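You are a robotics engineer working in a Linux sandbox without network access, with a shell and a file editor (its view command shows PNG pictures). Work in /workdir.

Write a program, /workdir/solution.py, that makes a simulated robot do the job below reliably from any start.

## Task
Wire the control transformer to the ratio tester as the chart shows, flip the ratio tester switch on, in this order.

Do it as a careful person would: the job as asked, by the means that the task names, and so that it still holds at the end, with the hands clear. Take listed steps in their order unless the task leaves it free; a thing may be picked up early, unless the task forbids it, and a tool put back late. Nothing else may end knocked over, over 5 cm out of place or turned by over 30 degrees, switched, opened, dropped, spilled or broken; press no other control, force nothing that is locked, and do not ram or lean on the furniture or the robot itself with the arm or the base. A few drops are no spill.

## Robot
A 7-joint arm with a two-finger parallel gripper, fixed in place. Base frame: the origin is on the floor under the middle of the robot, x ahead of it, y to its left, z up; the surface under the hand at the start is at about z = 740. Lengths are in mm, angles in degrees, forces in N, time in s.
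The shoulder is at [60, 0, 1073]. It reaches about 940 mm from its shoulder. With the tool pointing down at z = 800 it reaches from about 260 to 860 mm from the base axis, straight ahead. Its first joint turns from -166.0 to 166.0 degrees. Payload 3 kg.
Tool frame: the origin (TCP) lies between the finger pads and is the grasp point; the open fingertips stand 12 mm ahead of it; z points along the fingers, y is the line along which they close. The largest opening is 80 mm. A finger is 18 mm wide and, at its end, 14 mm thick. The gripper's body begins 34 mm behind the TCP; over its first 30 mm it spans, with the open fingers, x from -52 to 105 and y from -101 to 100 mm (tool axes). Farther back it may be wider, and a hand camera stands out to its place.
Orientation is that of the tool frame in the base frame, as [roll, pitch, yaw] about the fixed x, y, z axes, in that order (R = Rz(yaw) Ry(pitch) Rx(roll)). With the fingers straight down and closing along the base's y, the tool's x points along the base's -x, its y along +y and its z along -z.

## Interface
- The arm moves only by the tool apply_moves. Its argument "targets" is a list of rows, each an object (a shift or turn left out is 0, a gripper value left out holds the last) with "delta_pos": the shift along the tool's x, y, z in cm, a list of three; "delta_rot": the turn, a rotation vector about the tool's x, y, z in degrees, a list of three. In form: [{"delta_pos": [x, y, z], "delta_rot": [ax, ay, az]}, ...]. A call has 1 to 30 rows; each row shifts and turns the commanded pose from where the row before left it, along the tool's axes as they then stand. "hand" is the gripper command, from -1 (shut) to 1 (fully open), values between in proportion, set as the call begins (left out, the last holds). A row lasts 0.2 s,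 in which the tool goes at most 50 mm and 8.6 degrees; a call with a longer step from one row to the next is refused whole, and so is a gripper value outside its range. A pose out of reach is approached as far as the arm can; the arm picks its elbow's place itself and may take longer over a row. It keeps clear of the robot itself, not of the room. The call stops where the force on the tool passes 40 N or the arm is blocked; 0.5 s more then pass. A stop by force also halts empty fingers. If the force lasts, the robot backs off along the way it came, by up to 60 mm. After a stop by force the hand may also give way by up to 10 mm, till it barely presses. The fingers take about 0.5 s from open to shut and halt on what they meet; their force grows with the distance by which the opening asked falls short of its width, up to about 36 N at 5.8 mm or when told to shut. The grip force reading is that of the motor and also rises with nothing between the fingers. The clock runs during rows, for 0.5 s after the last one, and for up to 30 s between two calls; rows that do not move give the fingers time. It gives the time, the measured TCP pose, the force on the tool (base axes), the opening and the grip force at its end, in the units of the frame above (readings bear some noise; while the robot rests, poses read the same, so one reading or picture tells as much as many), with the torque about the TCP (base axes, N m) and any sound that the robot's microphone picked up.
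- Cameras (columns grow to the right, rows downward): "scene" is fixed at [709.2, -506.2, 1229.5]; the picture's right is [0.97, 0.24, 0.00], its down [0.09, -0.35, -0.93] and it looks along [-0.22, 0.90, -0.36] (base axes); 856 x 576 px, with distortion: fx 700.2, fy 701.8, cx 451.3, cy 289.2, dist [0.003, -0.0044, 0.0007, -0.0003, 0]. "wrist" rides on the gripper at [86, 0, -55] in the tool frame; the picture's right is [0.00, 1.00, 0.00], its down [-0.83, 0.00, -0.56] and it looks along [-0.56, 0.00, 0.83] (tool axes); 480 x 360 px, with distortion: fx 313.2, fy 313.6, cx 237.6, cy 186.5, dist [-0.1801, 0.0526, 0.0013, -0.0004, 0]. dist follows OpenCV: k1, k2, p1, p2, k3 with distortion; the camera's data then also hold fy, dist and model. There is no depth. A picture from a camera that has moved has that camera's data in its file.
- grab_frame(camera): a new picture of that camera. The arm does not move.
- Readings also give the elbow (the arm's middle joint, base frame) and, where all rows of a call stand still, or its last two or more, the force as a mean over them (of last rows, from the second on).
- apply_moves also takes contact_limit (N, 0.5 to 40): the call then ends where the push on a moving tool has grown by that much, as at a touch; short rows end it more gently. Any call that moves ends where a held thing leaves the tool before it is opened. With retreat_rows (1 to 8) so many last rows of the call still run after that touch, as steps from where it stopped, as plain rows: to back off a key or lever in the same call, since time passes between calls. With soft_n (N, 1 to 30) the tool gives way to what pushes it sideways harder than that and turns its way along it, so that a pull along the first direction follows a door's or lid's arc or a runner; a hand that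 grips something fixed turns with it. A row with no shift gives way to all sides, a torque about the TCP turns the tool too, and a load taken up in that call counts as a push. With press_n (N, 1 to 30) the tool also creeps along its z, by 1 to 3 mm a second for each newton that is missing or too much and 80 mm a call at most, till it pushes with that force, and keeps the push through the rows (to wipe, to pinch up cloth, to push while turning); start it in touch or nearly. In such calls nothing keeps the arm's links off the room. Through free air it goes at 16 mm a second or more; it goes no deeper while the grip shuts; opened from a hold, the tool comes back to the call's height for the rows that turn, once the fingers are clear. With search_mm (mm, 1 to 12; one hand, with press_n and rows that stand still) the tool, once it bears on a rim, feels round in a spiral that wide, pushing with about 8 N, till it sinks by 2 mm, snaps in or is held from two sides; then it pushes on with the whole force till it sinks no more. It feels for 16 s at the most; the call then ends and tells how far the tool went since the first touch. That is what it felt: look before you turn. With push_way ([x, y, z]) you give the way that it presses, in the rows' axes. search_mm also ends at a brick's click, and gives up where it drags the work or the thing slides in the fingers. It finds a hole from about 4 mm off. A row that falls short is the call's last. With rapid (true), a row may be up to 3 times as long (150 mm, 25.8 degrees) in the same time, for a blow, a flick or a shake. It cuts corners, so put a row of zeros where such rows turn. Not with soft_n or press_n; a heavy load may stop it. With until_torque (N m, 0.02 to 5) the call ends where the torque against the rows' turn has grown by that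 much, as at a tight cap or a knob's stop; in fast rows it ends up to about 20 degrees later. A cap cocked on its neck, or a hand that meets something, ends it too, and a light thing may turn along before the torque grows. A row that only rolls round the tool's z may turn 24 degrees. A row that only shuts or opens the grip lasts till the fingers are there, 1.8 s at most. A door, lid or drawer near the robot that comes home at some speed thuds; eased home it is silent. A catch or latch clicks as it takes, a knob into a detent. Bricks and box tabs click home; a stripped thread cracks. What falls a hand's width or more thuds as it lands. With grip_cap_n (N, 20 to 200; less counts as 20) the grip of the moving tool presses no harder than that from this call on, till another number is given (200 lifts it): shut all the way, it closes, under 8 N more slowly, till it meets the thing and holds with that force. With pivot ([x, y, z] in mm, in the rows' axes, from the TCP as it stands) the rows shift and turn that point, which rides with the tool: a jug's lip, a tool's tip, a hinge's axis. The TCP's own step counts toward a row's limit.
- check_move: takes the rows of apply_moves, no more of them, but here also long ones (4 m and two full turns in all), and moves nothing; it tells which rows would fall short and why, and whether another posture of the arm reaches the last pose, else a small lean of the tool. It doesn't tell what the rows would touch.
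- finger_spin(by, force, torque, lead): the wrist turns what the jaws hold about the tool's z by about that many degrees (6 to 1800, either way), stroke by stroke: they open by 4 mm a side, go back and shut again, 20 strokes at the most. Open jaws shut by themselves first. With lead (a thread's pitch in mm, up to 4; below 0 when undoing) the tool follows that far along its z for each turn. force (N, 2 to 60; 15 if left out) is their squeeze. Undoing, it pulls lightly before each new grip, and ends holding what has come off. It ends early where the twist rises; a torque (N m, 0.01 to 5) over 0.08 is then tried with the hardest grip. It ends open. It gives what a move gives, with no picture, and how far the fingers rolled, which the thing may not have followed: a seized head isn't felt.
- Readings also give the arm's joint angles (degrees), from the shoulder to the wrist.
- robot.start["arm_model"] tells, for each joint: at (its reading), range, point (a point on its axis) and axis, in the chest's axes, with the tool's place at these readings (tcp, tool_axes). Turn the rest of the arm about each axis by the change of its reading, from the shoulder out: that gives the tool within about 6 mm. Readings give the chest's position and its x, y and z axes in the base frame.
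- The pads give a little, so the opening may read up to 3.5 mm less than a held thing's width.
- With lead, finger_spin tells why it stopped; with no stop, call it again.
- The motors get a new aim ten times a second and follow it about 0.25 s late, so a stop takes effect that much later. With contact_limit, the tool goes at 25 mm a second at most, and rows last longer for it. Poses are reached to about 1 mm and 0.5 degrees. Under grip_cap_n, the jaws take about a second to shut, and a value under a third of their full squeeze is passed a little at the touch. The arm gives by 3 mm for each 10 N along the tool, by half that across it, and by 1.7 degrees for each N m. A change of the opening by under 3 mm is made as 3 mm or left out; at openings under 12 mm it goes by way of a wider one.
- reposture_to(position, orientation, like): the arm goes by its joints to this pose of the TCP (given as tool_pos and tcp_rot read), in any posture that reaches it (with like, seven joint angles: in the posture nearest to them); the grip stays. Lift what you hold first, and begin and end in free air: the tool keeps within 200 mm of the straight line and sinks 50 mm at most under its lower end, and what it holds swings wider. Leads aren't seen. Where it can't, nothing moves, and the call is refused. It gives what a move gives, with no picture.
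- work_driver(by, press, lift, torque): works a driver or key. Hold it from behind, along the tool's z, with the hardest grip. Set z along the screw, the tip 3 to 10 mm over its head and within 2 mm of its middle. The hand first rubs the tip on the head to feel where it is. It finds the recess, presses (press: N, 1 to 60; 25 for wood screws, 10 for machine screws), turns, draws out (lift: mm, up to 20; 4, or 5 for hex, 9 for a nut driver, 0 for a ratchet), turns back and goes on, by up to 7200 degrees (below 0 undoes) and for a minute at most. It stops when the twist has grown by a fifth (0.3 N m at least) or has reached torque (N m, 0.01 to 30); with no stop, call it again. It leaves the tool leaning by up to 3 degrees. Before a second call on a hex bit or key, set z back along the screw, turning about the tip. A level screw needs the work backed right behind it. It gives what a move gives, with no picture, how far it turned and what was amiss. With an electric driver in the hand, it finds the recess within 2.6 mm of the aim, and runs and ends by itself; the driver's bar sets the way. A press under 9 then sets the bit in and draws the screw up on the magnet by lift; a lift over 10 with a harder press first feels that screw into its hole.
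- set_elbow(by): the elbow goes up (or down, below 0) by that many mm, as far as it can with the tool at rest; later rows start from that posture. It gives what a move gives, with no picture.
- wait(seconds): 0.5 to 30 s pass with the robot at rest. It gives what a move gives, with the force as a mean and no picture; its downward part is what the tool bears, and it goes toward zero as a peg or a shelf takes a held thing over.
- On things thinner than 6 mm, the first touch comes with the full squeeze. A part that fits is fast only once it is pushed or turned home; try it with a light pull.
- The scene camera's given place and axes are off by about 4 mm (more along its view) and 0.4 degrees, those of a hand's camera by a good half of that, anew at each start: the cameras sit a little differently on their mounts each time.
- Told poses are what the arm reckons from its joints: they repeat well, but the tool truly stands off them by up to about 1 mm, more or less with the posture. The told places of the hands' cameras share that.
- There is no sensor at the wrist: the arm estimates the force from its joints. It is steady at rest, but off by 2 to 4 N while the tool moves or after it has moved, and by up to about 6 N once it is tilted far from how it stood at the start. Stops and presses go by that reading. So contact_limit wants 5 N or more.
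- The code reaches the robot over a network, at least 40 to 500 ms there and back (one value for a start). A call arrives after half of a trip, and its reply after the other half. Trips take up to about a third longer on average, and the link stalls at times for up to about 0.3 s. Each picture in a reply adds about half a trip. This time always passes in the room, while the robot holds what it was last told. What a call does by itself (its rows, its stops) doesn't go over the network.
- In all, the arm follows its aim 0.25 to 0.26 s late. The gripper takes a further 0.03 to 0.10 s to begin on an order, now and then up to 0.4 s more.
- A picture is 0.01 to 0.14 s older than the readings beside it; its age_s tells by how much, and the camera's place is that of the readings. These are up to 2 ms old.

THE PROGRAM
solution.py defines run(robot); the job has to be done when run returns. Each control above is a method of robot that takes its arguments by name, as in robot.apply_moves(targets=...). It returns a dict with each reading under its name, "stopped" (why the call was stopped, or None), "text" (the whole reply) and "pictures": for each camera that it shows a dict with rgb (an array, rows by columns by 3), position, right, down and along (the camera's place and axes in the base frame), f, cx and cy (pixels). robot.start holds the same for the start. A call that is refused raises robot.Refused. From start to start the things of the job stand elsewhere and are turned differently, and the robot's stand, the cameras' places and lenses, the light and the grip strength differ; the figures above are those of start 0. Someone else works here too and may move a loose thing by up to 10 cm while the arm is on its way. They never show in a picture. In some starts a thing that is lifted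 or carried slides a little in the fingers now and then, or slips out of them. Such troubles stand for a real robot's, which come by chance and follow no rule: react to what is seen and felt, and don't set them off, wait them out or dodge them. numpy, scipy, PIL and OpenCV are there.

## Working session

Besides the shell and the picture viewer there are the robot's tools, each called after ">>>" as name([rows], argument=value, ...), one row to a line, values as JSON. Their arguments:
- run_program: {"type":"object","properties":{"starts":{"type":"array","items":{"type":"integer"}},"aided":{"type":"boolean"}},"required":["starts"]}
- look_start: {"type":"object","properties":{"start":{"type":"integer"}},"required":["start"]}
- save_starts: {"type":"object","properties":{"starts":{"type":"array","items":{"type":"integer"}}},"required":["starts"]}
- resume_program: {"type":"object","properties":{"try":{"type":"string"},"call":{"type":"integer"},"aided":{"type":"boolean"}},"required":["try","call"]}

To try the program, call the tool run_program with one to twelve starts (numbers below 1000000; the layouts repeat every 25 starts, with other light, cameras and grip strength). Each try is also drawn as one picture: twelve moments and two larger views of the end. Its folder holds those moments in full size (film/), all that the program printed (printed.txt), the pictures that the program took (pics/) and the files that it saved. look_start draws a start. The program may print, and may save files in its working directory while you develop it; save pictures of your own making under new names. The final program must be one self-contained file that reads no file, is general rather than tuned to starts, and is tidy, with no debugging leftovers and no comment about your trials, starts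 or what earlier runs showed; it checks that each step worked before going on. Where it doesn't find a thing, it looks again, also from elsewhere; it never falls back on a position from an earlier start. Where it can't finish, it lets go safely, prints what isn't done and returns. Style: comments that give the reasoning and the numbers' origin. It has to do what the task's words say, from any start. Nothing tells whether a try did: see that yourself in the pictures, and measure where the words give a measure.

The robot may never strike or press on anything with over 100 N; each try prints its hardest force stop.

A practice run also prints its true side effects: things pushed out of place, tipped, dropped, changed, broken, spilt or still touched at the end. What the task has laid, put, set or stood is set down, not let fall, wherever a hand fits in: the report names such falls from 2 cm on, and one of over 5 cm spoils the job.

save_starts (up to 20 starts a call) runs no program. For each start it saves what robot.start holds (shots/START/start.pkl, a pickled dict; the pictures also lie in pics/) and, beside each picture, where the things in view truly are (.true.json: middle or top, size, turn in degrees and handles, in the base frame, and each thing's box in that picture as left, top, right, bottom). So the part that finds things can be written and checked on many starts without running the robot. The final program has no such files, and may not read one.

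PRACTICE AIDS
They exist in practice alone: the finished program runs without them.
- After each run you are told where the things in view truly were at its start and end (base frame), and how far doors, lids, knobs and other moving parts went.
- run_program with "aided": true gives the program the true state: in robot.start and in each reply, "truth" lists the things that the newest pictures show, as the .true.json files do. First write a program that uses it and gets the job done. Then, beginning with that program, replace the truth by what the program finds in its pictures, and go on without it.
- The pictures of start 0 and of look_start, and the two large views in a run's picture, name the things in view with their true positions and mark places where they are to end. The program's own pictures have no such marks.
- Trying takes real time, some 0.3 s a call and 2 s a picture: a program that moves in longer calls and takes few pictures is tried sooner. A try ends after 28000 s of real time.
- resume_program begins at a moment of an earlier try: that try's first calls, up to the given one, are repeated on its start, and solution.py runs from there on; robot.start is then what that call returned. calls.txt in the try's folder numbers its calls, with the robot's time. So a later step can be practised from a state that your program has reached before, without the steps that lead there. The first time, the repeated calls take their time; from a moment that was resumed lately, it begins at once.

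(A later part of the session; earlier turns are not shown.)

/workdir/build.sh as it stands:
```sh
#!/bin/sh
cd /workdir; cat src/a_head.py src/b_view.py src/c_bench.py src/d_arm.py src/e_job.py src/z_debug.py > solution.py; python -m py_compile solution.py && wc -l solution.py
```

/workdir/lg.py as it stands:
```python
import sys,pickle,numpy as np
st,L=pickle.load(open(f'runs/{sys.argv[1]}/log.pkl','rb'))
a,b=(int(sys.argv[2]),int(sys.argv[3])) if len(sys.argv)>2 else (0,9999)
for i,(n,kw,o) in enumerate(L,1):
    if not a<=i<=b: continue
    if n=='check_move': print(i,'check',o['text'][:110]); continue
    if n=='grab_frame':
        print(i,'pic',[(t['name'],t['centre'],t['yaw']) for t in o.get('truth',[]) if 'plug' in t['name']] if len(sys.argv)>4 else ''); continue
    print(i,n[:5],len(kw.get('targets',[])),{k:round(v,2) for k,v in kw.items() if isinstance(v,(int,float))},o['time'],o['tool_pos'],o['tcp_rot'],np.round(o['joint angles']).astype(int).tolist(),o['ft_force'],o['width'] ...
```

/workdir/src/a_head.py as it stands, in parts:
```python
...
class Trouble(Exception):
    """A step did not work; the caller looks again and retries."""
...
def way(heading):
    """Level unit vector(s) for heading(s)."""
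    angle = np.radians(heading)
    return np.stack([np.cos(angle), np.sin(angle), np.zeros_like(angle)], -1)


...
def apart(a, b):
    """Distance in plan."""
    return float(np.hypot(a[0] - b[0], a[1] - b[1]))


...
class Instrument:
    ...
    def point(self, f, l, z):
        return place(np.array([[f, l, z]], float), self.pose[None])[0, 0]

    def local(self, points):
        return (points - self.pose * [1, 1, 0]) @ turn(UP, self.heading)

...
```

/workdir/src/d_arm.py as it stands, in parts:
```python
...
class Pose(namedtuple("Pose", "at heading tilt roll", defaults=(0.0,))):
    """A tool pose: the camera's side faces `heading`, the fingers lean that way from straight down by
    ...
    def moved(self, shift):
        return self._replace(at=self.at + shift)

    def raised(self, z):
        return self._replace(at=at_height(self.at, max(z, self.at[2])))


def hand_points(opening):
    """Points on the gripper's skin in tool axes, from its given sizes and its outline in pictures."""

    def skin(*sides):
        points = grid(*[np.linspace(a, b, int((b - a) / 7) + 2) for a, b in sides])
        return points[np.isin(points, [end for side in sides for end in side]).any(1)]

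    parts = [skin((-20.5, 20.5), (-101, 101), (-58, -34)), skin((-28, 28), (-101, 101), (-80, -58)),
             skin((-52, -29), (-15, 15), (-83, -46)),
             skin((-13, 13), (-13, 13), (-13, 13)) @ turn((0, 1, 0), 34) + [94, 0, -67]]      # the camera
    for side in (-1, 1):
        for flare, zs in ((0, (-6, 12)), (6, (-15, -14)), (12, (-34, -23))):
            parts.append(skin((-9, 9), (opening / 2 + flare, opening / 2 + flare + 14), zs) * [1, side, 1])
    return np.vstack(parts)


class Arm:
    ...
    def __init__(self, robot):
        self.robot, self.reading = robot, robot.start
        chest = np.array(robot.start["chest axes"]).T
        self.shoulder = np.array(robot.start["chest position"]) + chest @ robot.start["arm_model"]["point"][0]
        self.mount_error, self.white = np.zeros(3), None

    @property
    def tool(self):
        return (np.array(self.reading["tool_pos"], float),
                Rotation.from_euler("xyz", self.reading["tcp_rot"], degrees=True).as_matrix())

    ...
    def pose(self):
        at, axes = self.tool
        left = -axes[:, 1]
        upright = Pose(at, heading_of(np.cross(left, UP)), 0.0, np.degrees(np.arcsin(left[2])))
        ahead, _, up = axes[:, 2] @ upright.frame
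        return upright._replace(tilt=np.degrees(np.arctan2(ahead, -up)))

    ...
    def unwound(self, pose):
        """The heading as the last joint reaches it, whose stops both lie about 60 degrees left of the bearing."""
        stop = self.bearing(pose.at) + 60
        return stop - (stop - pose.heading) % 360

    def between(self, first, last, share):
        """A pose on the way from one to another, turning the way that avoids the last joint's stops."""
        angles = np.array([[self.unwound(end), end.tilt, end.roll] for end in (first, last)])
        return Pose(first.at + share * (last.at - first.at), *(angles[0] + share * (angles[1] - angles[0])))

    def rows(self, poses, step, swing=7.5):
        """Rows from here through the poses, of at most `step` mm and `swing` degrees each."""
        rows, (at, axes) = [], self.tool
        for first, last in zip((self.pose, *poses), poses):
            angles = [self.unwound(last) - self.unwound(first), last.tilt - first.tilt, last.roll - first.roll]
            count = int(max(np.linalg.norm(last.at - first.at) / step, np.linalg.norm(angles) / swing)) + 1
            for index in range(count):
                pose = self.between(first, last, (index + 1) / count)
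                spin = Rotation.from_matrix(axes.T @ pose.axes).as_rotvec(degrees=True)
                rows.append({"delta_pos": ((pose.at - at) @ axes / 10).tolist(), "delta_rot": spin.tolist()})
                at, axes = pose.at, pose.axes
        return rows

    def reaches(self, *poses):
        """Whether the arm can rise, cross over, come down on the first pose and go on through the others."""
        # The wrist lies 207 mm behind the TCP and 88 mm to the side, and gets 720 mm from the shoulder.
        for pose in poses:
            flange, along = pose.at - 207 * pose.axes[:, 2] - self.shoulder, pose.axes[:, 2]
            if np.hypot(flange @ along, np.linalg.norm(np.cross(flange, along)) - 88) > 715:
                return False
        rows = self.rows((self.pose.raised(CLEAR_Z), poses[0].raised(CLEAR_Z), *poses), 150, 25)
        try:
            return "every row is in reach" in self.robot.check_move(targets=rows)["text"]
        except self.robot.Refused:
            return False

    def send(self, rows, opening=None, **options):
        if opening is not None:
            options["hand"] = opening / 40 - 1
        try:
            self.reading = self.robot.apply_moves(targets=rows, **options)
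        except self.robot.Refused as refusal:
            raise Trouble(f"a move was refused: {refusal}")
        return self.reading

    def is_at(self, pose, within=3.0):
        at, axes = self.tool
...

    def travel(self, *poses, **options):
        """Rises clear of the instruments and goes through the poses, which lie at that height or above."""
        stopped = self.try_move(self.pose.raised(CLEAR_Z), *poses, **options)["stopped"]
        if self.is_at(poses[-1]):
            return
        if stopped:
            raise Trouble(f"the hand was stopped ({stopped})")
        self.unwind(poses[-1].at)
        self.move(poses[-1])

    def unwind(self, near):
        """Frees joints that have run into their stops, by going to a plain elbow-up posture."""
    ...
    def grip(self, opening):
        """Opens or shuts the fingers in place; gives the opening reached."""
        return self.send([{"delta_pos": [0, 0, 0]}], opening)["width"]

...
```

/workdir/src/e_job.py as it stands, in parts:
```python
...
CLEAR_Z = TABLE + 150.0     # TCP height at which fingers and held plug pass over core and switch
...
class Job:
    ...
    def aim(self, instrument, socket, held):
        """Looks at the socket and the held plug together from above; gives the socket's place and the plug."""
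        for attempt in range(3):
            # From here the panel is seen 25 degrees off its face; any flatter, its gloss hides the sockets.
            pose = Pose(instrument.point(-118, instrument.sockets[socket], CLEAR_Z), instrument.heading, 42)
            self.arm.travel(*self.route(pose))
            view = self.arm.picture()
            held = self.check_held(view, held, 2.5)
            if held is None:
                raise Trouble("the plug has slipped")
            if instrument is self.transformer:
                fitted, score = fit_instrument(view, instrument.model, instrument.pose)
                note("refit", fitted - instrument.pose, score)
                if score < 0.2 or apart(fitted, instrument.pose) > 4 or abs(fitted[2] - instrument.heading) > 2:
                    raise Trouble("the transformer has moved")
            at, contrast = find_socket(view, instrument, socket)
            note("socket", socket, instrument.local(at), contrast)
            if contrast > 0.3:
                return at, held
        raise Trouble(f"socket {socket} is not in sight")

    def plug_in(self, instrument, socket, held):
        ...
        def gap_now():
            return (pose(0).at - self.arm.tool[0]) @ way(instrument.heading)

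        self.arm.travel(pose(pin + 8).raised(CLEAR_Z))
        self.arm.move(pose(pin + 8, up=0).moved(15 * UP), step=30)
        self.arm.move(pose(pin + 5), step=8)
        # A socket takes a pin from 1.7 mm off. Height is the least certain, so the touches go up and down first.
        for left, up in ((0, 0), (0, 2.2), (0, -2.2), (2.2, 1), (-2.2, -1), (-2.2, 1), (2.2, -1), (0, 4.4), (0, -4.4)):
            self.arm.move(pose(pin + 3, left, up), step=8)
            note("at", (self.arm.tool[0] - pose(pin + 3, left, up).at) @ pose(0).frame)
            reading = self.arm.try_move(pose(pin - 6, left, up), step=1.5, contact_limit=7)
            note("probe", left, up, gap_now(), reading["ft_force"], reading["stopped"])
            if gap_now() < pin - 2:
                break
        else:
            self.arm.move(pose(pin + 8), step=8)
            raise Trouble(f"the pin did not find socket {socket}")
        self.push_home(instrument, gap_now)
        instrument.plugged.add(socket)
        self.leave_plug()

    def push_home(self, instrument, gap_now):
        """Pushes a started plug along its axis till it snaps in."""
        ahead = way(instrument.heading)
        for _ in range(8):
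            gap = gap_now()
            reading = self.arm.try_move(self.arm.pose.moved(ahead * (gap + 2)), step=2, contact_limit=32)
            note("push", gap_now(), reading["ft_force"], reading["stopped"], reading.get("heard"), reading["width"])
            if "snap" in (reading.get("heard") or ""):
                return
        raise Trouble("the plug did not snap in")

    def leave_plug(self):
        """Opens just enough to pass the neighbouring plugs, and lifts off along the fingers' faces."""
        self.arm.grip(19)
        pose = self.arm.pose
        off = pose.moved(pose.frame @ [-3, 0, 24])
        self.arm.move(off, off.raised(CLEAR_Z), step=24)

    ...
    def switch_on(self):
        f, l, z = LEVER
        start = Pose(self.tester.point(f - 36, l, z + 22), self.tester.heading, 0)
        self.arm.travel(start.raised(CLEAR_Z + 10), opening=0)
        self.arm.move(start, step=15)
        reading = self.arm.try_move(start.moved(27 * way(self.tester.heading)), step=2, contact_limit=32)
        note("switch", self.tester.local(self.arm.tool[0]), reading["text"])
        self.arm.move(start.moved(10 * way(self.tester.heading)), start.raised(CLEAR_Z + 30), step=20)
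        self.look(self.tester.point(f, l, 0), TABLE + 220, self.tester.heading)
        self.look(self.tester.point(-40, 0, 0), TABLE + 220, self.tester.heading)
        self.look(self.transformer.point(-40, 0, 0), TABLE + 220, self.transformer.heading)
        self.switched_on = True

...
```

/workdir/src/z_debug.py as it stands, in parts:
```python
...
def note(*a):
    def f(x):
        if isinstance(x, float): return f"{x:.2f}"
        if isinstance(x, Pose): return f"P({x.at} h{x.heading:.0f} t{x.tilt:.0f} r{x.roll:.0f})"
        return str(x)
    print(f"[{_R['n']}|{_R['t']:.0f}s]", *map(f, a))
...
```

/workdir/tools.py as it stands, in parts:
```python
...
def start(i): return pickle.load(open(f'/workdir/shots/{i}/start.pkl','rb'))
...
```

```bash
cd /workdir; cat runs/010_start5/printed.txt | cut -c1-220; python lg.py 010_start5 22 50 | cut -c1-230
```

```text
[9|13s] instruments [589.3 224.8  -0.1] [647.4 -34.1  -5.1]
[29|38s] fetch red [ 705.5 -242.5   -6. ] 0
[35|45s] nose [ 0.5 -0.4] 0.85 12.20
[37|51s] nose [ 0.  -0.5] 0.86 12.20
[37|51s] refit [ 2.2 -0.1 -0.3] 0.78
[37|51s] socket 230 V [  1.   74.5 790. ] 0.75
[37|51s] roll 20 5.00
[41|57s] at [-0.7  0.7 -0.2]
[42|60s] probe 0 0 9.43 [-7.5, 1.2, 0.5] None
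[43|62s] push 0.19 [-15.3, -0.4, 1.6] None snap 12.20
[45|66s] TROUBLE the hand was stopped (out of reach) move<leave_plug<plug_in<connect [634.0, 30.3, 889.2] [-67.1, 41.8, 59.0, 131.0, -73.0, 10.2, -121.7] [-1.1, 0.6, 0.5]
Not done: the hand was stopped (out of reach) [('red', 'H1'), ('black', 'H2'), ('black', 'N'), ('yellow', 'X1'), ('yellow', '24 V'), ('blue', 'X2'), ('blue', '0 V')]
[45|66s] end
22 check every row is in reach
23 check every row is in reach
24 check every row is in reach
25 check every row is in reach
26 check every row is in reach
27 apply 7 {'hand': 1.0} 37.5 [664.5, -232.3, 890.1] [-179.7, -29.8, -13.3] [-46, 28, 20, 123, -34, 2, -164] [-0.4, 1.8, 2.2] 79.9  
28 pic 
29 check every row is in reach
30 check every row is in reach
31 apply 2 {'hand': -0.3} 40.9 [699.2, -241.7, 891.0] [180.0, -25.0, -14.0] [-47, 33, 24, 114, -31, 13, -166] [-0.9, 0.9, 1.7] 27.9  
32 apply 3 {} 42.6 [698.1, -242.4, 766.8] [180.0, -25.1, -14.0] [-36, 48, 11, 107, -39, 2, -158] [-0.9, 0.9, 1.3] 27.9  
33 apply 3 {} 44.1 [698.8, -242.5, 756.5] [180.0, -25.1, -14.0] [-35, 49, 10, 106, -39, 1, -158] [-0.6, 1.4, 3.0] 27.9  
34 apply 1 {'hand': -1.0} 45.3 [698.7, -242.3, 756.3] [180.0, -25.1, -14.0] [-35, 49, 10, 106, -39, 1, -158] [-0.8, 1.5, 3.1] 12.2  
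35 pic 
36 apply 15 {} 50.9 [535.6, 50.6, 889.3] [179.9, -41.9, -4.9] [-78, 26, 76, 147, -132, 27, -61] [-0.6, 1.7, 1.5] 12.2  
37 pic 
38 apply 5 {} 53.4 [613.3, 41.1, 890.6] [-158.3, -23.5, -13.9] [-69, 40, 61, 134, -78, 10, -116] [-2.9, 2.2, 0.4] 12.2  
39 apply 3 {} 54.9 [611.7, 40.9, 813.9] [-158.1, -23.2, -14.5] [-59, 48, 48, 126, -102, 7, -96] [-1.8, 2.2, 1.8] 12.2  
40 apply 2 {} 56.2 [616.1, 40.8, 800.0] [-158.3, -23.7, -13.9] [-58, 51, 47, 124, -106, 8, -95] [-2.0, 1.4, 1.7] 12.2  
41 apply 1 {} 57.2 [616.8, 41.6, 799.6] [-158.1, -23.2, -13.9] [-57, 51, 47, 124, -104, 8, -96] [-2.4, 1.2, 1.3] 12.2  
42 apply 7 {'contact_limit': 7} 59.5 [624.9, 39.4, 799.5] [-157.6, -23.2, -14.5] [-56, 51, 46, 123, -102, 7, -98] [-7.5, 1.2, 0.5] 12.2  
43 apply 6 {'contact_limit': 32} 61.6 [634.1, 38.5, 799.5] [-157.9, -23.4, -14.4] [-55, 52, 46, 122, -100, 7, -100] [-15.3, -0.4, 1.6] 12.2  snap
44 apply 1 {'hand': -0.53} 63.5 [634.1, 38.5, 799.4] [-157.9, -23.4, -14.4] [-55, 52, 46, 122, -100, 7, -100] [-1.9, 1.5, 0.0] 19.3  
45 apply 5 {} 65.5 [634.0, 30.3, 889.2] [-157.9, -23.4, -14.5] [-67, 42, 59, 131, -73, 10, -122] [-1.1, 0.6, 0.5] 19.3  
```

```bash
cd /workdir; python - <<'EOF'
import re
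p='src/d_arm.py'; s=open(p).read()
s=s.replace('''        self.mount_error, self.white = np.zeros(3), None
''','''        self.mount_error, self.white = np.zeros(3), None
        self.command = self.tool        # rows go on from the commanded pose, which the readings don't give
''')
a=s.index('    def rows(self'); b=s.index('    def reaches(self')
s=s[:a]+'''    def path(self, poses, step, swing=7.0):
        """Places and axes from here through the poses, at most `step` mm and `swing` degrees apart."""
        path = []
        for first, last in zip((self.pose, *poses), poses):
            angles = [self.unwound(last) - self.unwound(first), last.tilt - first.tilt, last.roll - first.roll]
            count = int(max(np.linalg.norm(last.at - first.at) / step, np.linalg.norm(angles) / swing)) + 1
            steps = [self.between(first, last, (index + 1) / count) for index in range(count)]
            path += [(pose.at, pose.axes) for pose in steps]
        return path

    def rows(self, path):
        return [{"delta_pos": ((at - at_before) @ before / 10).tolist(),
                 "delta_rot": Rotation.from_matrix(before.T @ axes).as_rotvec(degrees=True).tolist()}
                for (at_before, before), (at, axes) in zip((self.command, *path), path)]

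'''+s[b:]
s=s.replace('''        rows = self.rows((self.pose.raised(CLEAR_Z), poses[0].raised(CLEAR_Z), *poses), 150, 25)
''','''        rows = self.rows(self.path((self.pose.raised(CLEAR_Z), poses[0].raised(CLEAR_Z), *poses), 150, 25))
''')
a=s.index('    def send(self'); b=s.index('    def travel(self')
s=s[:a]+'''    def send(self, path, opening=None, **options):
        """One call of the arm; keeps track of the commanded pose and of what was heard."""
        if opening is not None:
            options["hand"] = opening / 40 - 1
        try:
            self.reading = self.robot.apply_moves(targets=self.rows(path), **options)
        except self.robot.Refused as refusal:
            raise Trouble(f"a move was refused: {refusal}")
        self.sounds += self.reading.get("heard") or ""
        (at, axes), (at_now, axes_now) = path[-1], self.tool
        if self.reading["stopped"] or np.linalg.norm(at - at_now) > 15:     # 40 N bend the arm by less
            self.command = self.tool        # a stop sets the command to where the tool is
        elif np.linalg.norm(self.reading["ft_force"]) > 6:
            self.command = at, axes         # pressing: the command lies beyond the tool
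        else:                               # in free air the readings even out what a stop has left
            lag = Rotation.from_matrix(axes.T @ axes_now).as_rotvec()
            self.command = at + (at_now - at) / 4, axes @ Rotation.from_rotvec(lag / 4).as_matrix()
        return self.reading

    def is_at(self, pose, within=3.0):
        at, axes = self.tool
        return (np.linalg.norm(at - pose.at) < within
                and Rotation.from_matrix(axes.T @ pose.axes).magnitude() < np.radians(within))

    def try_move(self, *poses, step=40.0, **options):
        """Goes through the poses till something stops it; tells whether something did."""
        path = self.path(poses, step)
        return any(self.send(path[first:first + 30], **options)["stopped"] for first in range(0, len(path), 30))

    def move(self, *poses, within=3.0, **options):
        if not self.try_move(*poses, **options) and not self.is_at(poses[-1], within):
            self.try_move(poses[-1], **options)
        if not self.is_at(poses[-1], within):
            raise Trouble(f"the hand was stopped ({self.reading['stopped'] or 'short of its aim'})")

'''+s[b:]
s=s.replace('''        stopped = self.try_move(self.pose.raised(CLEAR_Z), *poses, **options)["stopped"]
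        if self.is_at(poses[-1]):
            return
        if stopped:
            raise Trouble(f"the hand was stopped ({stopped})")
        self.unwind(poses[-1].at)
        self.move(poses[-1])
''','''        self.try_move(self.pose.raised(CLEAR_Z), *poses, **options)
        if self.is_at(poses[-1]):
            return
        note("travel short", poses[-1], self.reading["text"])
        if "force" in (self.reading["stopped"] or ""):
            raise Trouble(f"the hand was stopped ({self.reading['stopped']})")
        self.unwind(poses[-1].at)
        self.move(poses[-1])
''')
s=s.replace('''            raise Trouble(f"a move was refused: {refusal}")

    def grip''','''            raise Trouble(f"a move was refused: {refusal}")
        self.command = self.tool

    def grip''')
s=s.replace('''self.send([{"delta_pos": [0, 0, 0]}], opening)''','''self.send([self.command], opening)''')
s=s.replace('''        self.mount_error, self.white = np.zeros(3), None
''','''        self.mount_error, self.white, self.sounds = np.zeros(3), None, ""
''')
open(p,'w').write(s)

p='src/e_job.py'; s=open(p).read()
s=s.replace('''            pose = Pose(instrument.point(-118, instrument.sockets[socket], CLEAR_Z), instrument.heading, 42)''','''            pose = Pose(instrument.point(-124, instrument.sockets[socket], CLEAR_Z), instrument.heading, 32)''')
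s=s.replace('''            reading = self.arm.try_move(pose(pin - 6, left, up), step=1.5, contact_limit=7)
            note("probe", left, up, gap_now(), reading["ft_force"], reading["stopped"])''','''            stopped = self.arm.try_move(pose(pin - 6, left, up), step=1.5, contact_limit=7)
            note("probe", left, up, gap_now(), self.arm.reading["ft_force"], stopped)''')
s=s.replace('''        self.push_home(instrument, gap_now)
''','''        self.push_home(lambda gap: pose(gap, left, up), gap_now)
''')
a=s.index('    def push_home'); b=s.index('    def leave_plug')
s=s[:a]+'''    def push_home(self, pose, gap_now):
        """Pushes a started plug along its axis till it snaps in, in steps so as not to shove the transformer."""
        self.arm.sounds = ""
        for gap in (3, 0, -2, -4, -6, -8, -10):
            stopped = self.arm.try_move(pose(gap), step=2)
            note("push", gap, gap_now(), self.arm.reading["ft_force"], stopped, self.arm.sounds, self.arm.opening)
            if "snap" in self.arm.sounds:
                self.arm.try_move(self.arm.pose)        # ease off, or the opened hand would spring forward
                return
        raise Trouble("the plug did not snap in")

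'''+s[b:]
s=s.replace('''        reading = self.arm.try_move(start.moved(27 * way(self.tester.heading)), step=2, contact_limit=32)
        note("switch", self.tester.local(self.arm.tool[0]), reading["text"])''','''        for push in range(8, 33, 3):
            self.arm.try_move(start.moved(push * way(self.tester.heading)), step=2)
            note("switch", push, self.tester.local(self.arm.tool[0]), self.arm.reading["ft_force"], self.arm.reading.get("heard"), self.arm.reading["stopped"])''')
open(p,'w').write(s)
EOF
./build.sh
```

```text
1303 solution.py
```

>>> run_program(starts=[5,12], aided=true)

```text
start 5: the program ran to its end; ended at 277 s after 240 calls; force stops 0; side effects: ratio black lead b is still touched; picture: runs/013_start5/film.png
truly, at the start (base frame, mm): red test lead middle [572.0, -206.0, 742.0]; red plug middle [710.0, -193.0, 746.0], turned -95.0 degrees; red plug middle [705.0, -243.0, 746.0], turned -95.0 degrees; black test lead middle [451.0, 508.0, 742.0]; black plug middle [588.0, 526.0, 746.0], turned -93.0 degrees; black plug middle [585.0, 476.0, 746.0], turned -93.0 degrees; yellow test lead middle [448.0, -311.0, 742.0]; yellow plug middle [586.0, -320.0, 746.0], turned -104.0 degrees; yellow plug middle [574.0, -368.0, 746.0], turned -104.0 degrees; blue test lead middle [360.0, 398.0, 742.0]; blue plug middle [498.0, 390.0, 746.0], turned -103.0 degrees; blue plug middle [487.0, 342.0, 746.0], turned -103.0 degrees; ratio tester switch middle [631.0, 170.0, 862.0], turned to -25.0 degrees (shut -25.0, open 25.0)
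truly, at the end (base frame, mm): red test lead middle [529.0, 165.0, 762.0]; red plug middle [577.0, 285.0, 790.0], turned 90.0 degrees; red plug middle [640.0, 41.0, 790.0], turned -95.0 degrees; black test lead middle [435.0, 375.0, 778.0]; black plug middle [473.0, 245.0, 882.0], turned -90.0 degrees; yellow test lead middle [518.0, 47.0, 775.0]; yellow plug middle [628.0, -106.0, 790.0], turned -95.0 degrees; yellow plug middle [576.0, 205.0, 790.0], turned -90.0 degrees; blue test lead middle [360.0, 398.0, 742.0]; blue plug middle [498.0, 390.0, 746.0], turned -103.0 degrees; blue plug middle [487.0, 342.0, 746.0], turned -103.0 degrees; ratio tester switch middle [631.0, 170.0, 862.0], turned to -25.0 degrees (shut -25.0, open 25.0); control transformer middle [722.0, -40.0, 802.0], turned -95.0 degrees
truly, parts that move: ratio tester switch turns from -25 (shut) to 25 (open) degrees: -25 at the start, -25 to -25 on the way, -25 at the end
8  -0.1] [647.3 -34.1  -5.1]
[29|37s] fetch red [ 705.5 -242.5   -6. ] 0
[35|45s] nose [ 1.2 -0.4] 0.85 12.20
[37|50s] nose [-0.3 -0.3] 0.85 12.20
[37|50s] refit [ 2.4  0.2 -0.3] 0.42
[37|50s] socket 230 V [  0.9  74.4 790. ] 0.77
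[37|50s] roll 20 5.00
[41|56s] at [ 0.5 -0.6  0.1]
[42|58s] probe 0 0 9.81 [-6.6, 0.8, 0.7] False
[43|60s] push 3 5.77 [-10.2, 1.0, 2.5] False  12.20
[44|62s] push 0 4.17 [-14.5, 0.9, 3.4] False  12.20
[45|64s] push -2 1.35 [-12.8, 0.4, 4.3] False snap 12.20
[54|74s] fetch red [ 703.5 -173.2  329. ] 2
[62|74s] pull P([ 583.1 -116.1  754.2] h889 t-15 r0) P([465.4 -93.2 754.2] h889 t-15 r0) [ 595.8 -123.1  -17.8]
[78|106s] fetch red [ 596.8 -119.   345. ] 1
[99|129s] fetch red [ 591.  -166.8  331. ] 0
[105|137s] nose [ 0.3 -0.1] 0.84 12.20
[107|142s] nose [-0.4  0.1] 0.85 12.20
[107|142s] socket H1 [  1.1  60.9 790. ] 0.48
[107|142s] roll 0 5.00
[111|150s] at [-0.5 -0.1 -0.4]
[112|152s] probe 0 0 8.85 [-3.7, 0.1, 2.0] False
[113|154s] push 3 5.55 [-8.0, -0.1, 3.2] False  12.20
[114|155s] push 0 2.55 [-9.2, -1.1, 3.0] False  12.20
[115|156s] push -2 0.85 [-9.4, -0.5, 3.1] False snap 12.20
[173|187s] fetch yellow [ 586.5 -319.2  346. ] 0
[179|194s] nose [-0.3 -0. ] 0.86 12.20
[181|198s] nose [-0.7 -0.6] 0.85 12.20
[181|198s] refit [ 3.  2. -1.] 0.39
[181|198s] socket 24 V [  1.5 -73.5 790. ] 0.78
[181|198s] roll 0 5.00
[185|206s] at [ 0.5 -0.3 -0.4]
[186|208s] probe 0 0 7.64 [-1.9, -2.3, 0.2] False
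[187|209s] push 3 5.82 [-10.9, -1.7, 2.2] False  12.20
[188|211s] push 0 3.35 [-12.3, -1.6, 1.5] False  12.20
[189|212s] push -2 1.51 [-12.6, -1.8, 1.7] False snap 12.20
[201|224s] fetch yellow [ 576.2 -365.   308. ] 0
[207|232s] nose [ 0.2 -0.2] 0.86 12.20
[209|238s] nose [-0.1 -0.8] 0.86 12.20
[209|238s] socket X1 [  1.2 -19.6 790. ] 0.45
[209|238s] roll 0 5.00
[213|244s] at [0.  0.2 0.1]
[214|246s] probe 0 0 9.48 [-6.3, -0.9, 2.8] False
[215|248s] push 3 6.08 [-9.8, -1.1, 2.8] False  12.20
[216|250s] push 0 4.58 [-15.8, -2.4, 3.6] False  12.20
[217|251s] push -2 3.38 [-16.9, -2.9, 3.4] False  12.20
[218|253s] push -4 0.88 [-16.4, -2.6, 3.2] False snap 12.20
[232|264s] fetch black [584.5 476.8  -4. ] 0
[238|272s] nose [ 3.2 -1.1] 0.50 12.20
[240|276s] nose [-2.8  1.2] 0.85 12.20
[240|276s] TROUBLE the plug has slipped aim<plug_in<connect<work [465.4, 244.8, 890.6] [-28.0, 7.9, 55.3, 146.6, -92.8, 19.8, -67.0] [-0.8, 2.6, 2.3]
Not done: the plug has slipped [('black', 'H2'), ('black', 'N'), ('blue', 'X2'), ('blue', '0 V')]
[240|276s] end

start 12: the program ran to its end; ended at 109 s after 122 calls; force stops 0; side effects: ratio black lead a is still touched; picture: runs/013_start12/film.png
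truly, at the start (base frame, mm): red test lead middle [477.0, 90.0, 742.0]; red plug middle [548.0, 208.0, 746.0], turned -41.0 degrees; red plug middle [586.0, 175.0, 746.0], turned -41.0 degrees; black test lead middle [-84.0, 694.0, 742.0]; black plug middle [46.0, 740.0, 746.0], turned -81.0 degrees; black plug middle [54.0, 691.0, 746.0], turned -81.0 degrees; yellow test lead middle [683.0, 117.0, 742.0]; yellow plug middle [696.0, 254.0, 746.0], turned -16.0 degrees; yellow plug middle [744.0, 241.0, 746.0], turned -16.0 degrees; blue test lead middle [138.0, 732.0, 742.0]; blue plug middle [236.0, 831.0, 746.0], turned -80.0 degrees; blue plug middle [245.0, 781.0, 746.0], turned -80.0 degrees; ratio tester switch middle [396.0, 566.0, 862.0], turned to -25.0 degrees (shut -25.0, open 25.0)
truly, at the end (base frame, mm): red test lead middle [280.0, 456.0, 766.0]; red plug middle [431.0, 441.0, 790.0], turned -54.0 degrees; red plug middle [277.0, 609.0, 790.0], turned -45.0 degrees; black test lead middle [73.0, 540.0, 789.0]; black plug middle [233.0, 508.0, 882.0], turned -45.0 degrees; black plug middle [54.0, 691.0, 746.0], turned -80.0 degrees; yellow test lead middle [683.0, 117.0, 742.0]; blue test lead middle [138.0, 732.0, 742.0]; blue plug middle [236.0, 831.0, 746.0], turned -80.0 degrees; blue plug middle [245.0, 781.0, 746.0], turned -80.0 degrees; ratio tester switch middle [396.0, 566.0, 862.0], turned to -25.0 degrees (shut -25.0, open 25.0); control transformer middle [546.0, 434.0, 802.0], turned -53.0 degrees
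truly, parts that move: ratio tester switch turns from -25 (shut) to 25 (open) degrees: -25 at the start, -25 to -25 on the way, -25 at the end
[9|9s] instruments [328.1 575.7  45.3] [485.3 389.   37. ]
[32|26s] fetch red [547.  208.2  49. ] 0
[38|32s] nose [ 0.6 -0. ] 0.85 12.20
[40|35s] nose [-0.1 -0. ] 0.85 12.20
[40|35s] refit [ 1.6  1.9 -0.1] 0.45
[40|35s] socket 230 V [  0.9  75.  790. ] 0.74
[40|35s] roll 0 5.00
[44|39s] at [ 0.1  0.  -0.1]
[45|41s] probe 0 0 9.48 [-0.2, -5.4, -2.7] False
[46|42s] push 3 5.56 [-4.2, -10.0, -1.1] False  12.20
[47|44s] push 0 4.14 [-8.9, -11.5, -0.2] False  12.20
[48|45s] push -2 1.64 [-7.8, -13.3, 0.4] False  12.20
[49|46s] push -4 0.28 [-7.4, -12.5, 0.5] False snap 12.20
[61|55s] fetch red [583.2 181.8 341. ] 0
[67|60s] nose [0.9 0.1] 0.84 12.20
[69|64s] nose [-0.3  0.1] 0.84 12.20
[69|64s] socket H1 [  1.  61. 790.] 0.44
[69|64s] roll 0 5.00
[73|69s] at [ 0.2  0.1 -0.3]
[74|71s] probe 0 0 9.61 [0.4, 1.1, -0.2] True
[75|72s] push 3 6.01 [-4.4, -7.1, 1.2] False  12.20
[76|74s] push 0 4.80 [-6.3, -12.0, 1.5] False  12.20
[77|75s] push -2 3.74 [-8.8, -16.9, 2.2] False  12.20
[78|76s] push -4 0.84 [-4.6, -13.0, 0.5] False snap 12.20
[95|83s] fetch black [ 44.5 740.2   9. ] 0
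[101|90s] nose [ 4.7 -1.5] 0.45 12.20
[114|99s] fetch black [ 43.5 740.2   9. ] 0
[120|105s] nose [ 4.9 -0.6] 0.47 12.20
[122|109s] nose [-3.   0.8] 0.86 12.20
[122|109s] TROUBLE the plug has slipped aim<plug_in<connect<work [226.3, 501.2, 890.1] [-2.9, 34.9, 73.4, 138.5, -100.7, 40.2, -77.8] [-0.7, 2.2, -1.4]
Not done: the plug has slipped [('black', 'H2'), ('black', 'N'), ('yellow', 'X1'), ('yellow', '24 V'), ('blue', 'X2'), ('blue', '0 V')]
[122|109s] end
```

View /workdir/runs/013_start5/film.png

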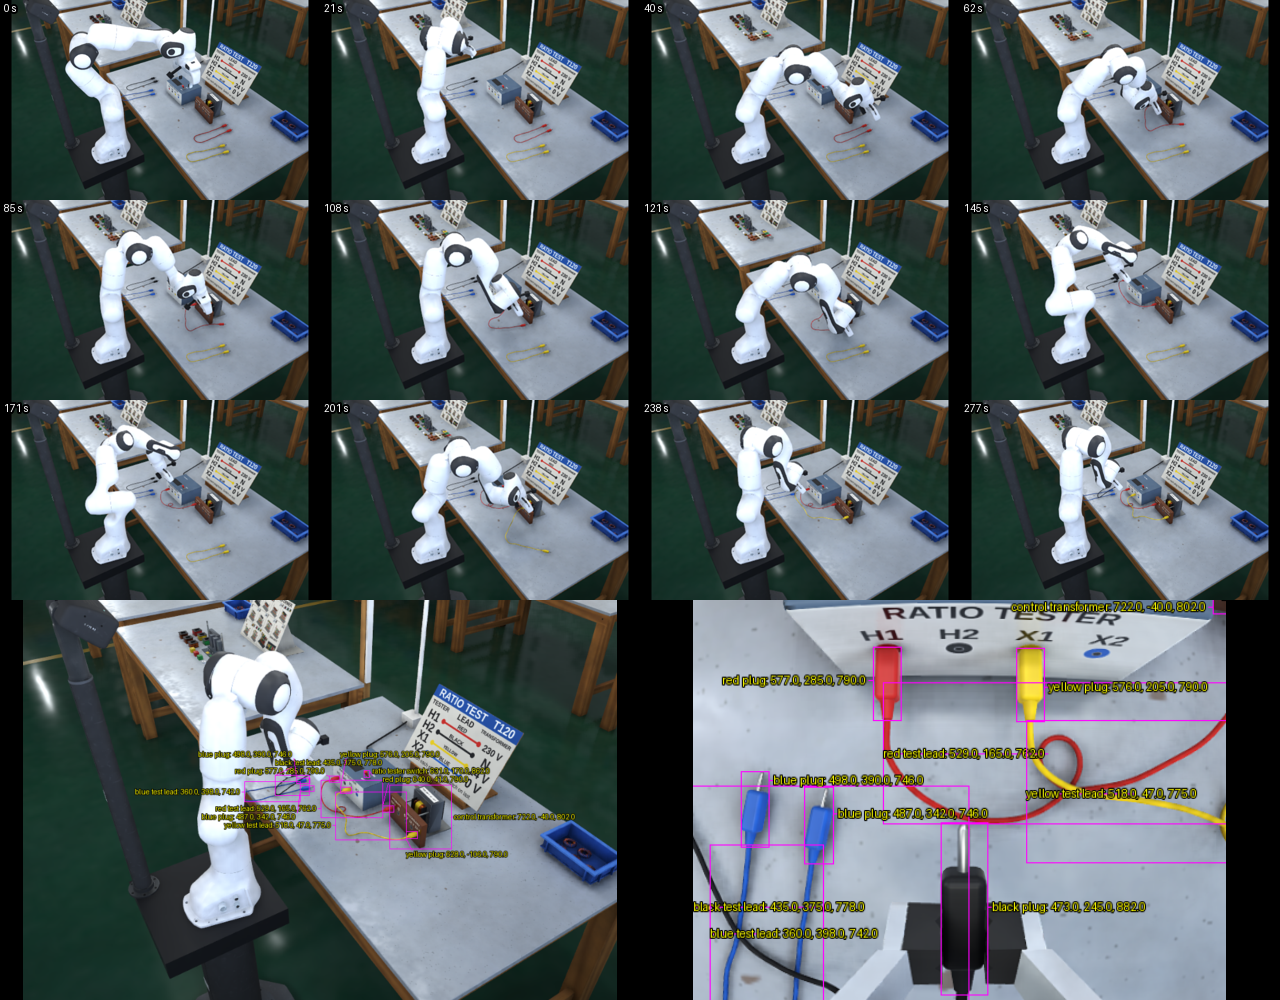

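```bash
cd /workdir; cat > lp.py <<'EOF'
# sheet of logged pictures: python lp.py RUN call call ... 
import sys,pickle,numpy as np,cv2
st,L=pickle.load(open(f'runs/{sys.argv[1]}/log.pkl','rb'))
ims=[]
pics=[i for i,(n,k,o) in enumerate(L,1) if n=='grab_frame']
want=[max([p for p in pics if p<=int(a)]) for a in sys.argv[2:]] or pics
for i in want:
    im=np.ascontiguousarray(L[i-1][2]['pictures']['wrist']['rgb'][...,::-1]); cv2.putText(im,str(i),(5,20),0,0.7,(0,0,255),2); ims.append(im)
c=3 if len(ims)<=9 else 4 if len(ims)<=16 else 6
c=min(c,len(ims))
while len(ims)%c: ims.append(np.zeros_like(ims[0]))
S=np.vstack([np.hstack(ims[i:i+c]) for i in range(0,len(ims),c)])
if S.shape[1]>1500: S=cv2.resize(S,None,fx=1500/S.shape[1],fy=1500/S.shape[1],interpolation=cv2.INTER_AREA)
cv2.imwrite('v/p.png',S)
EOF
python lp.py 013_start5 54 78 99 181 238 240
```

```text
(no output)
```

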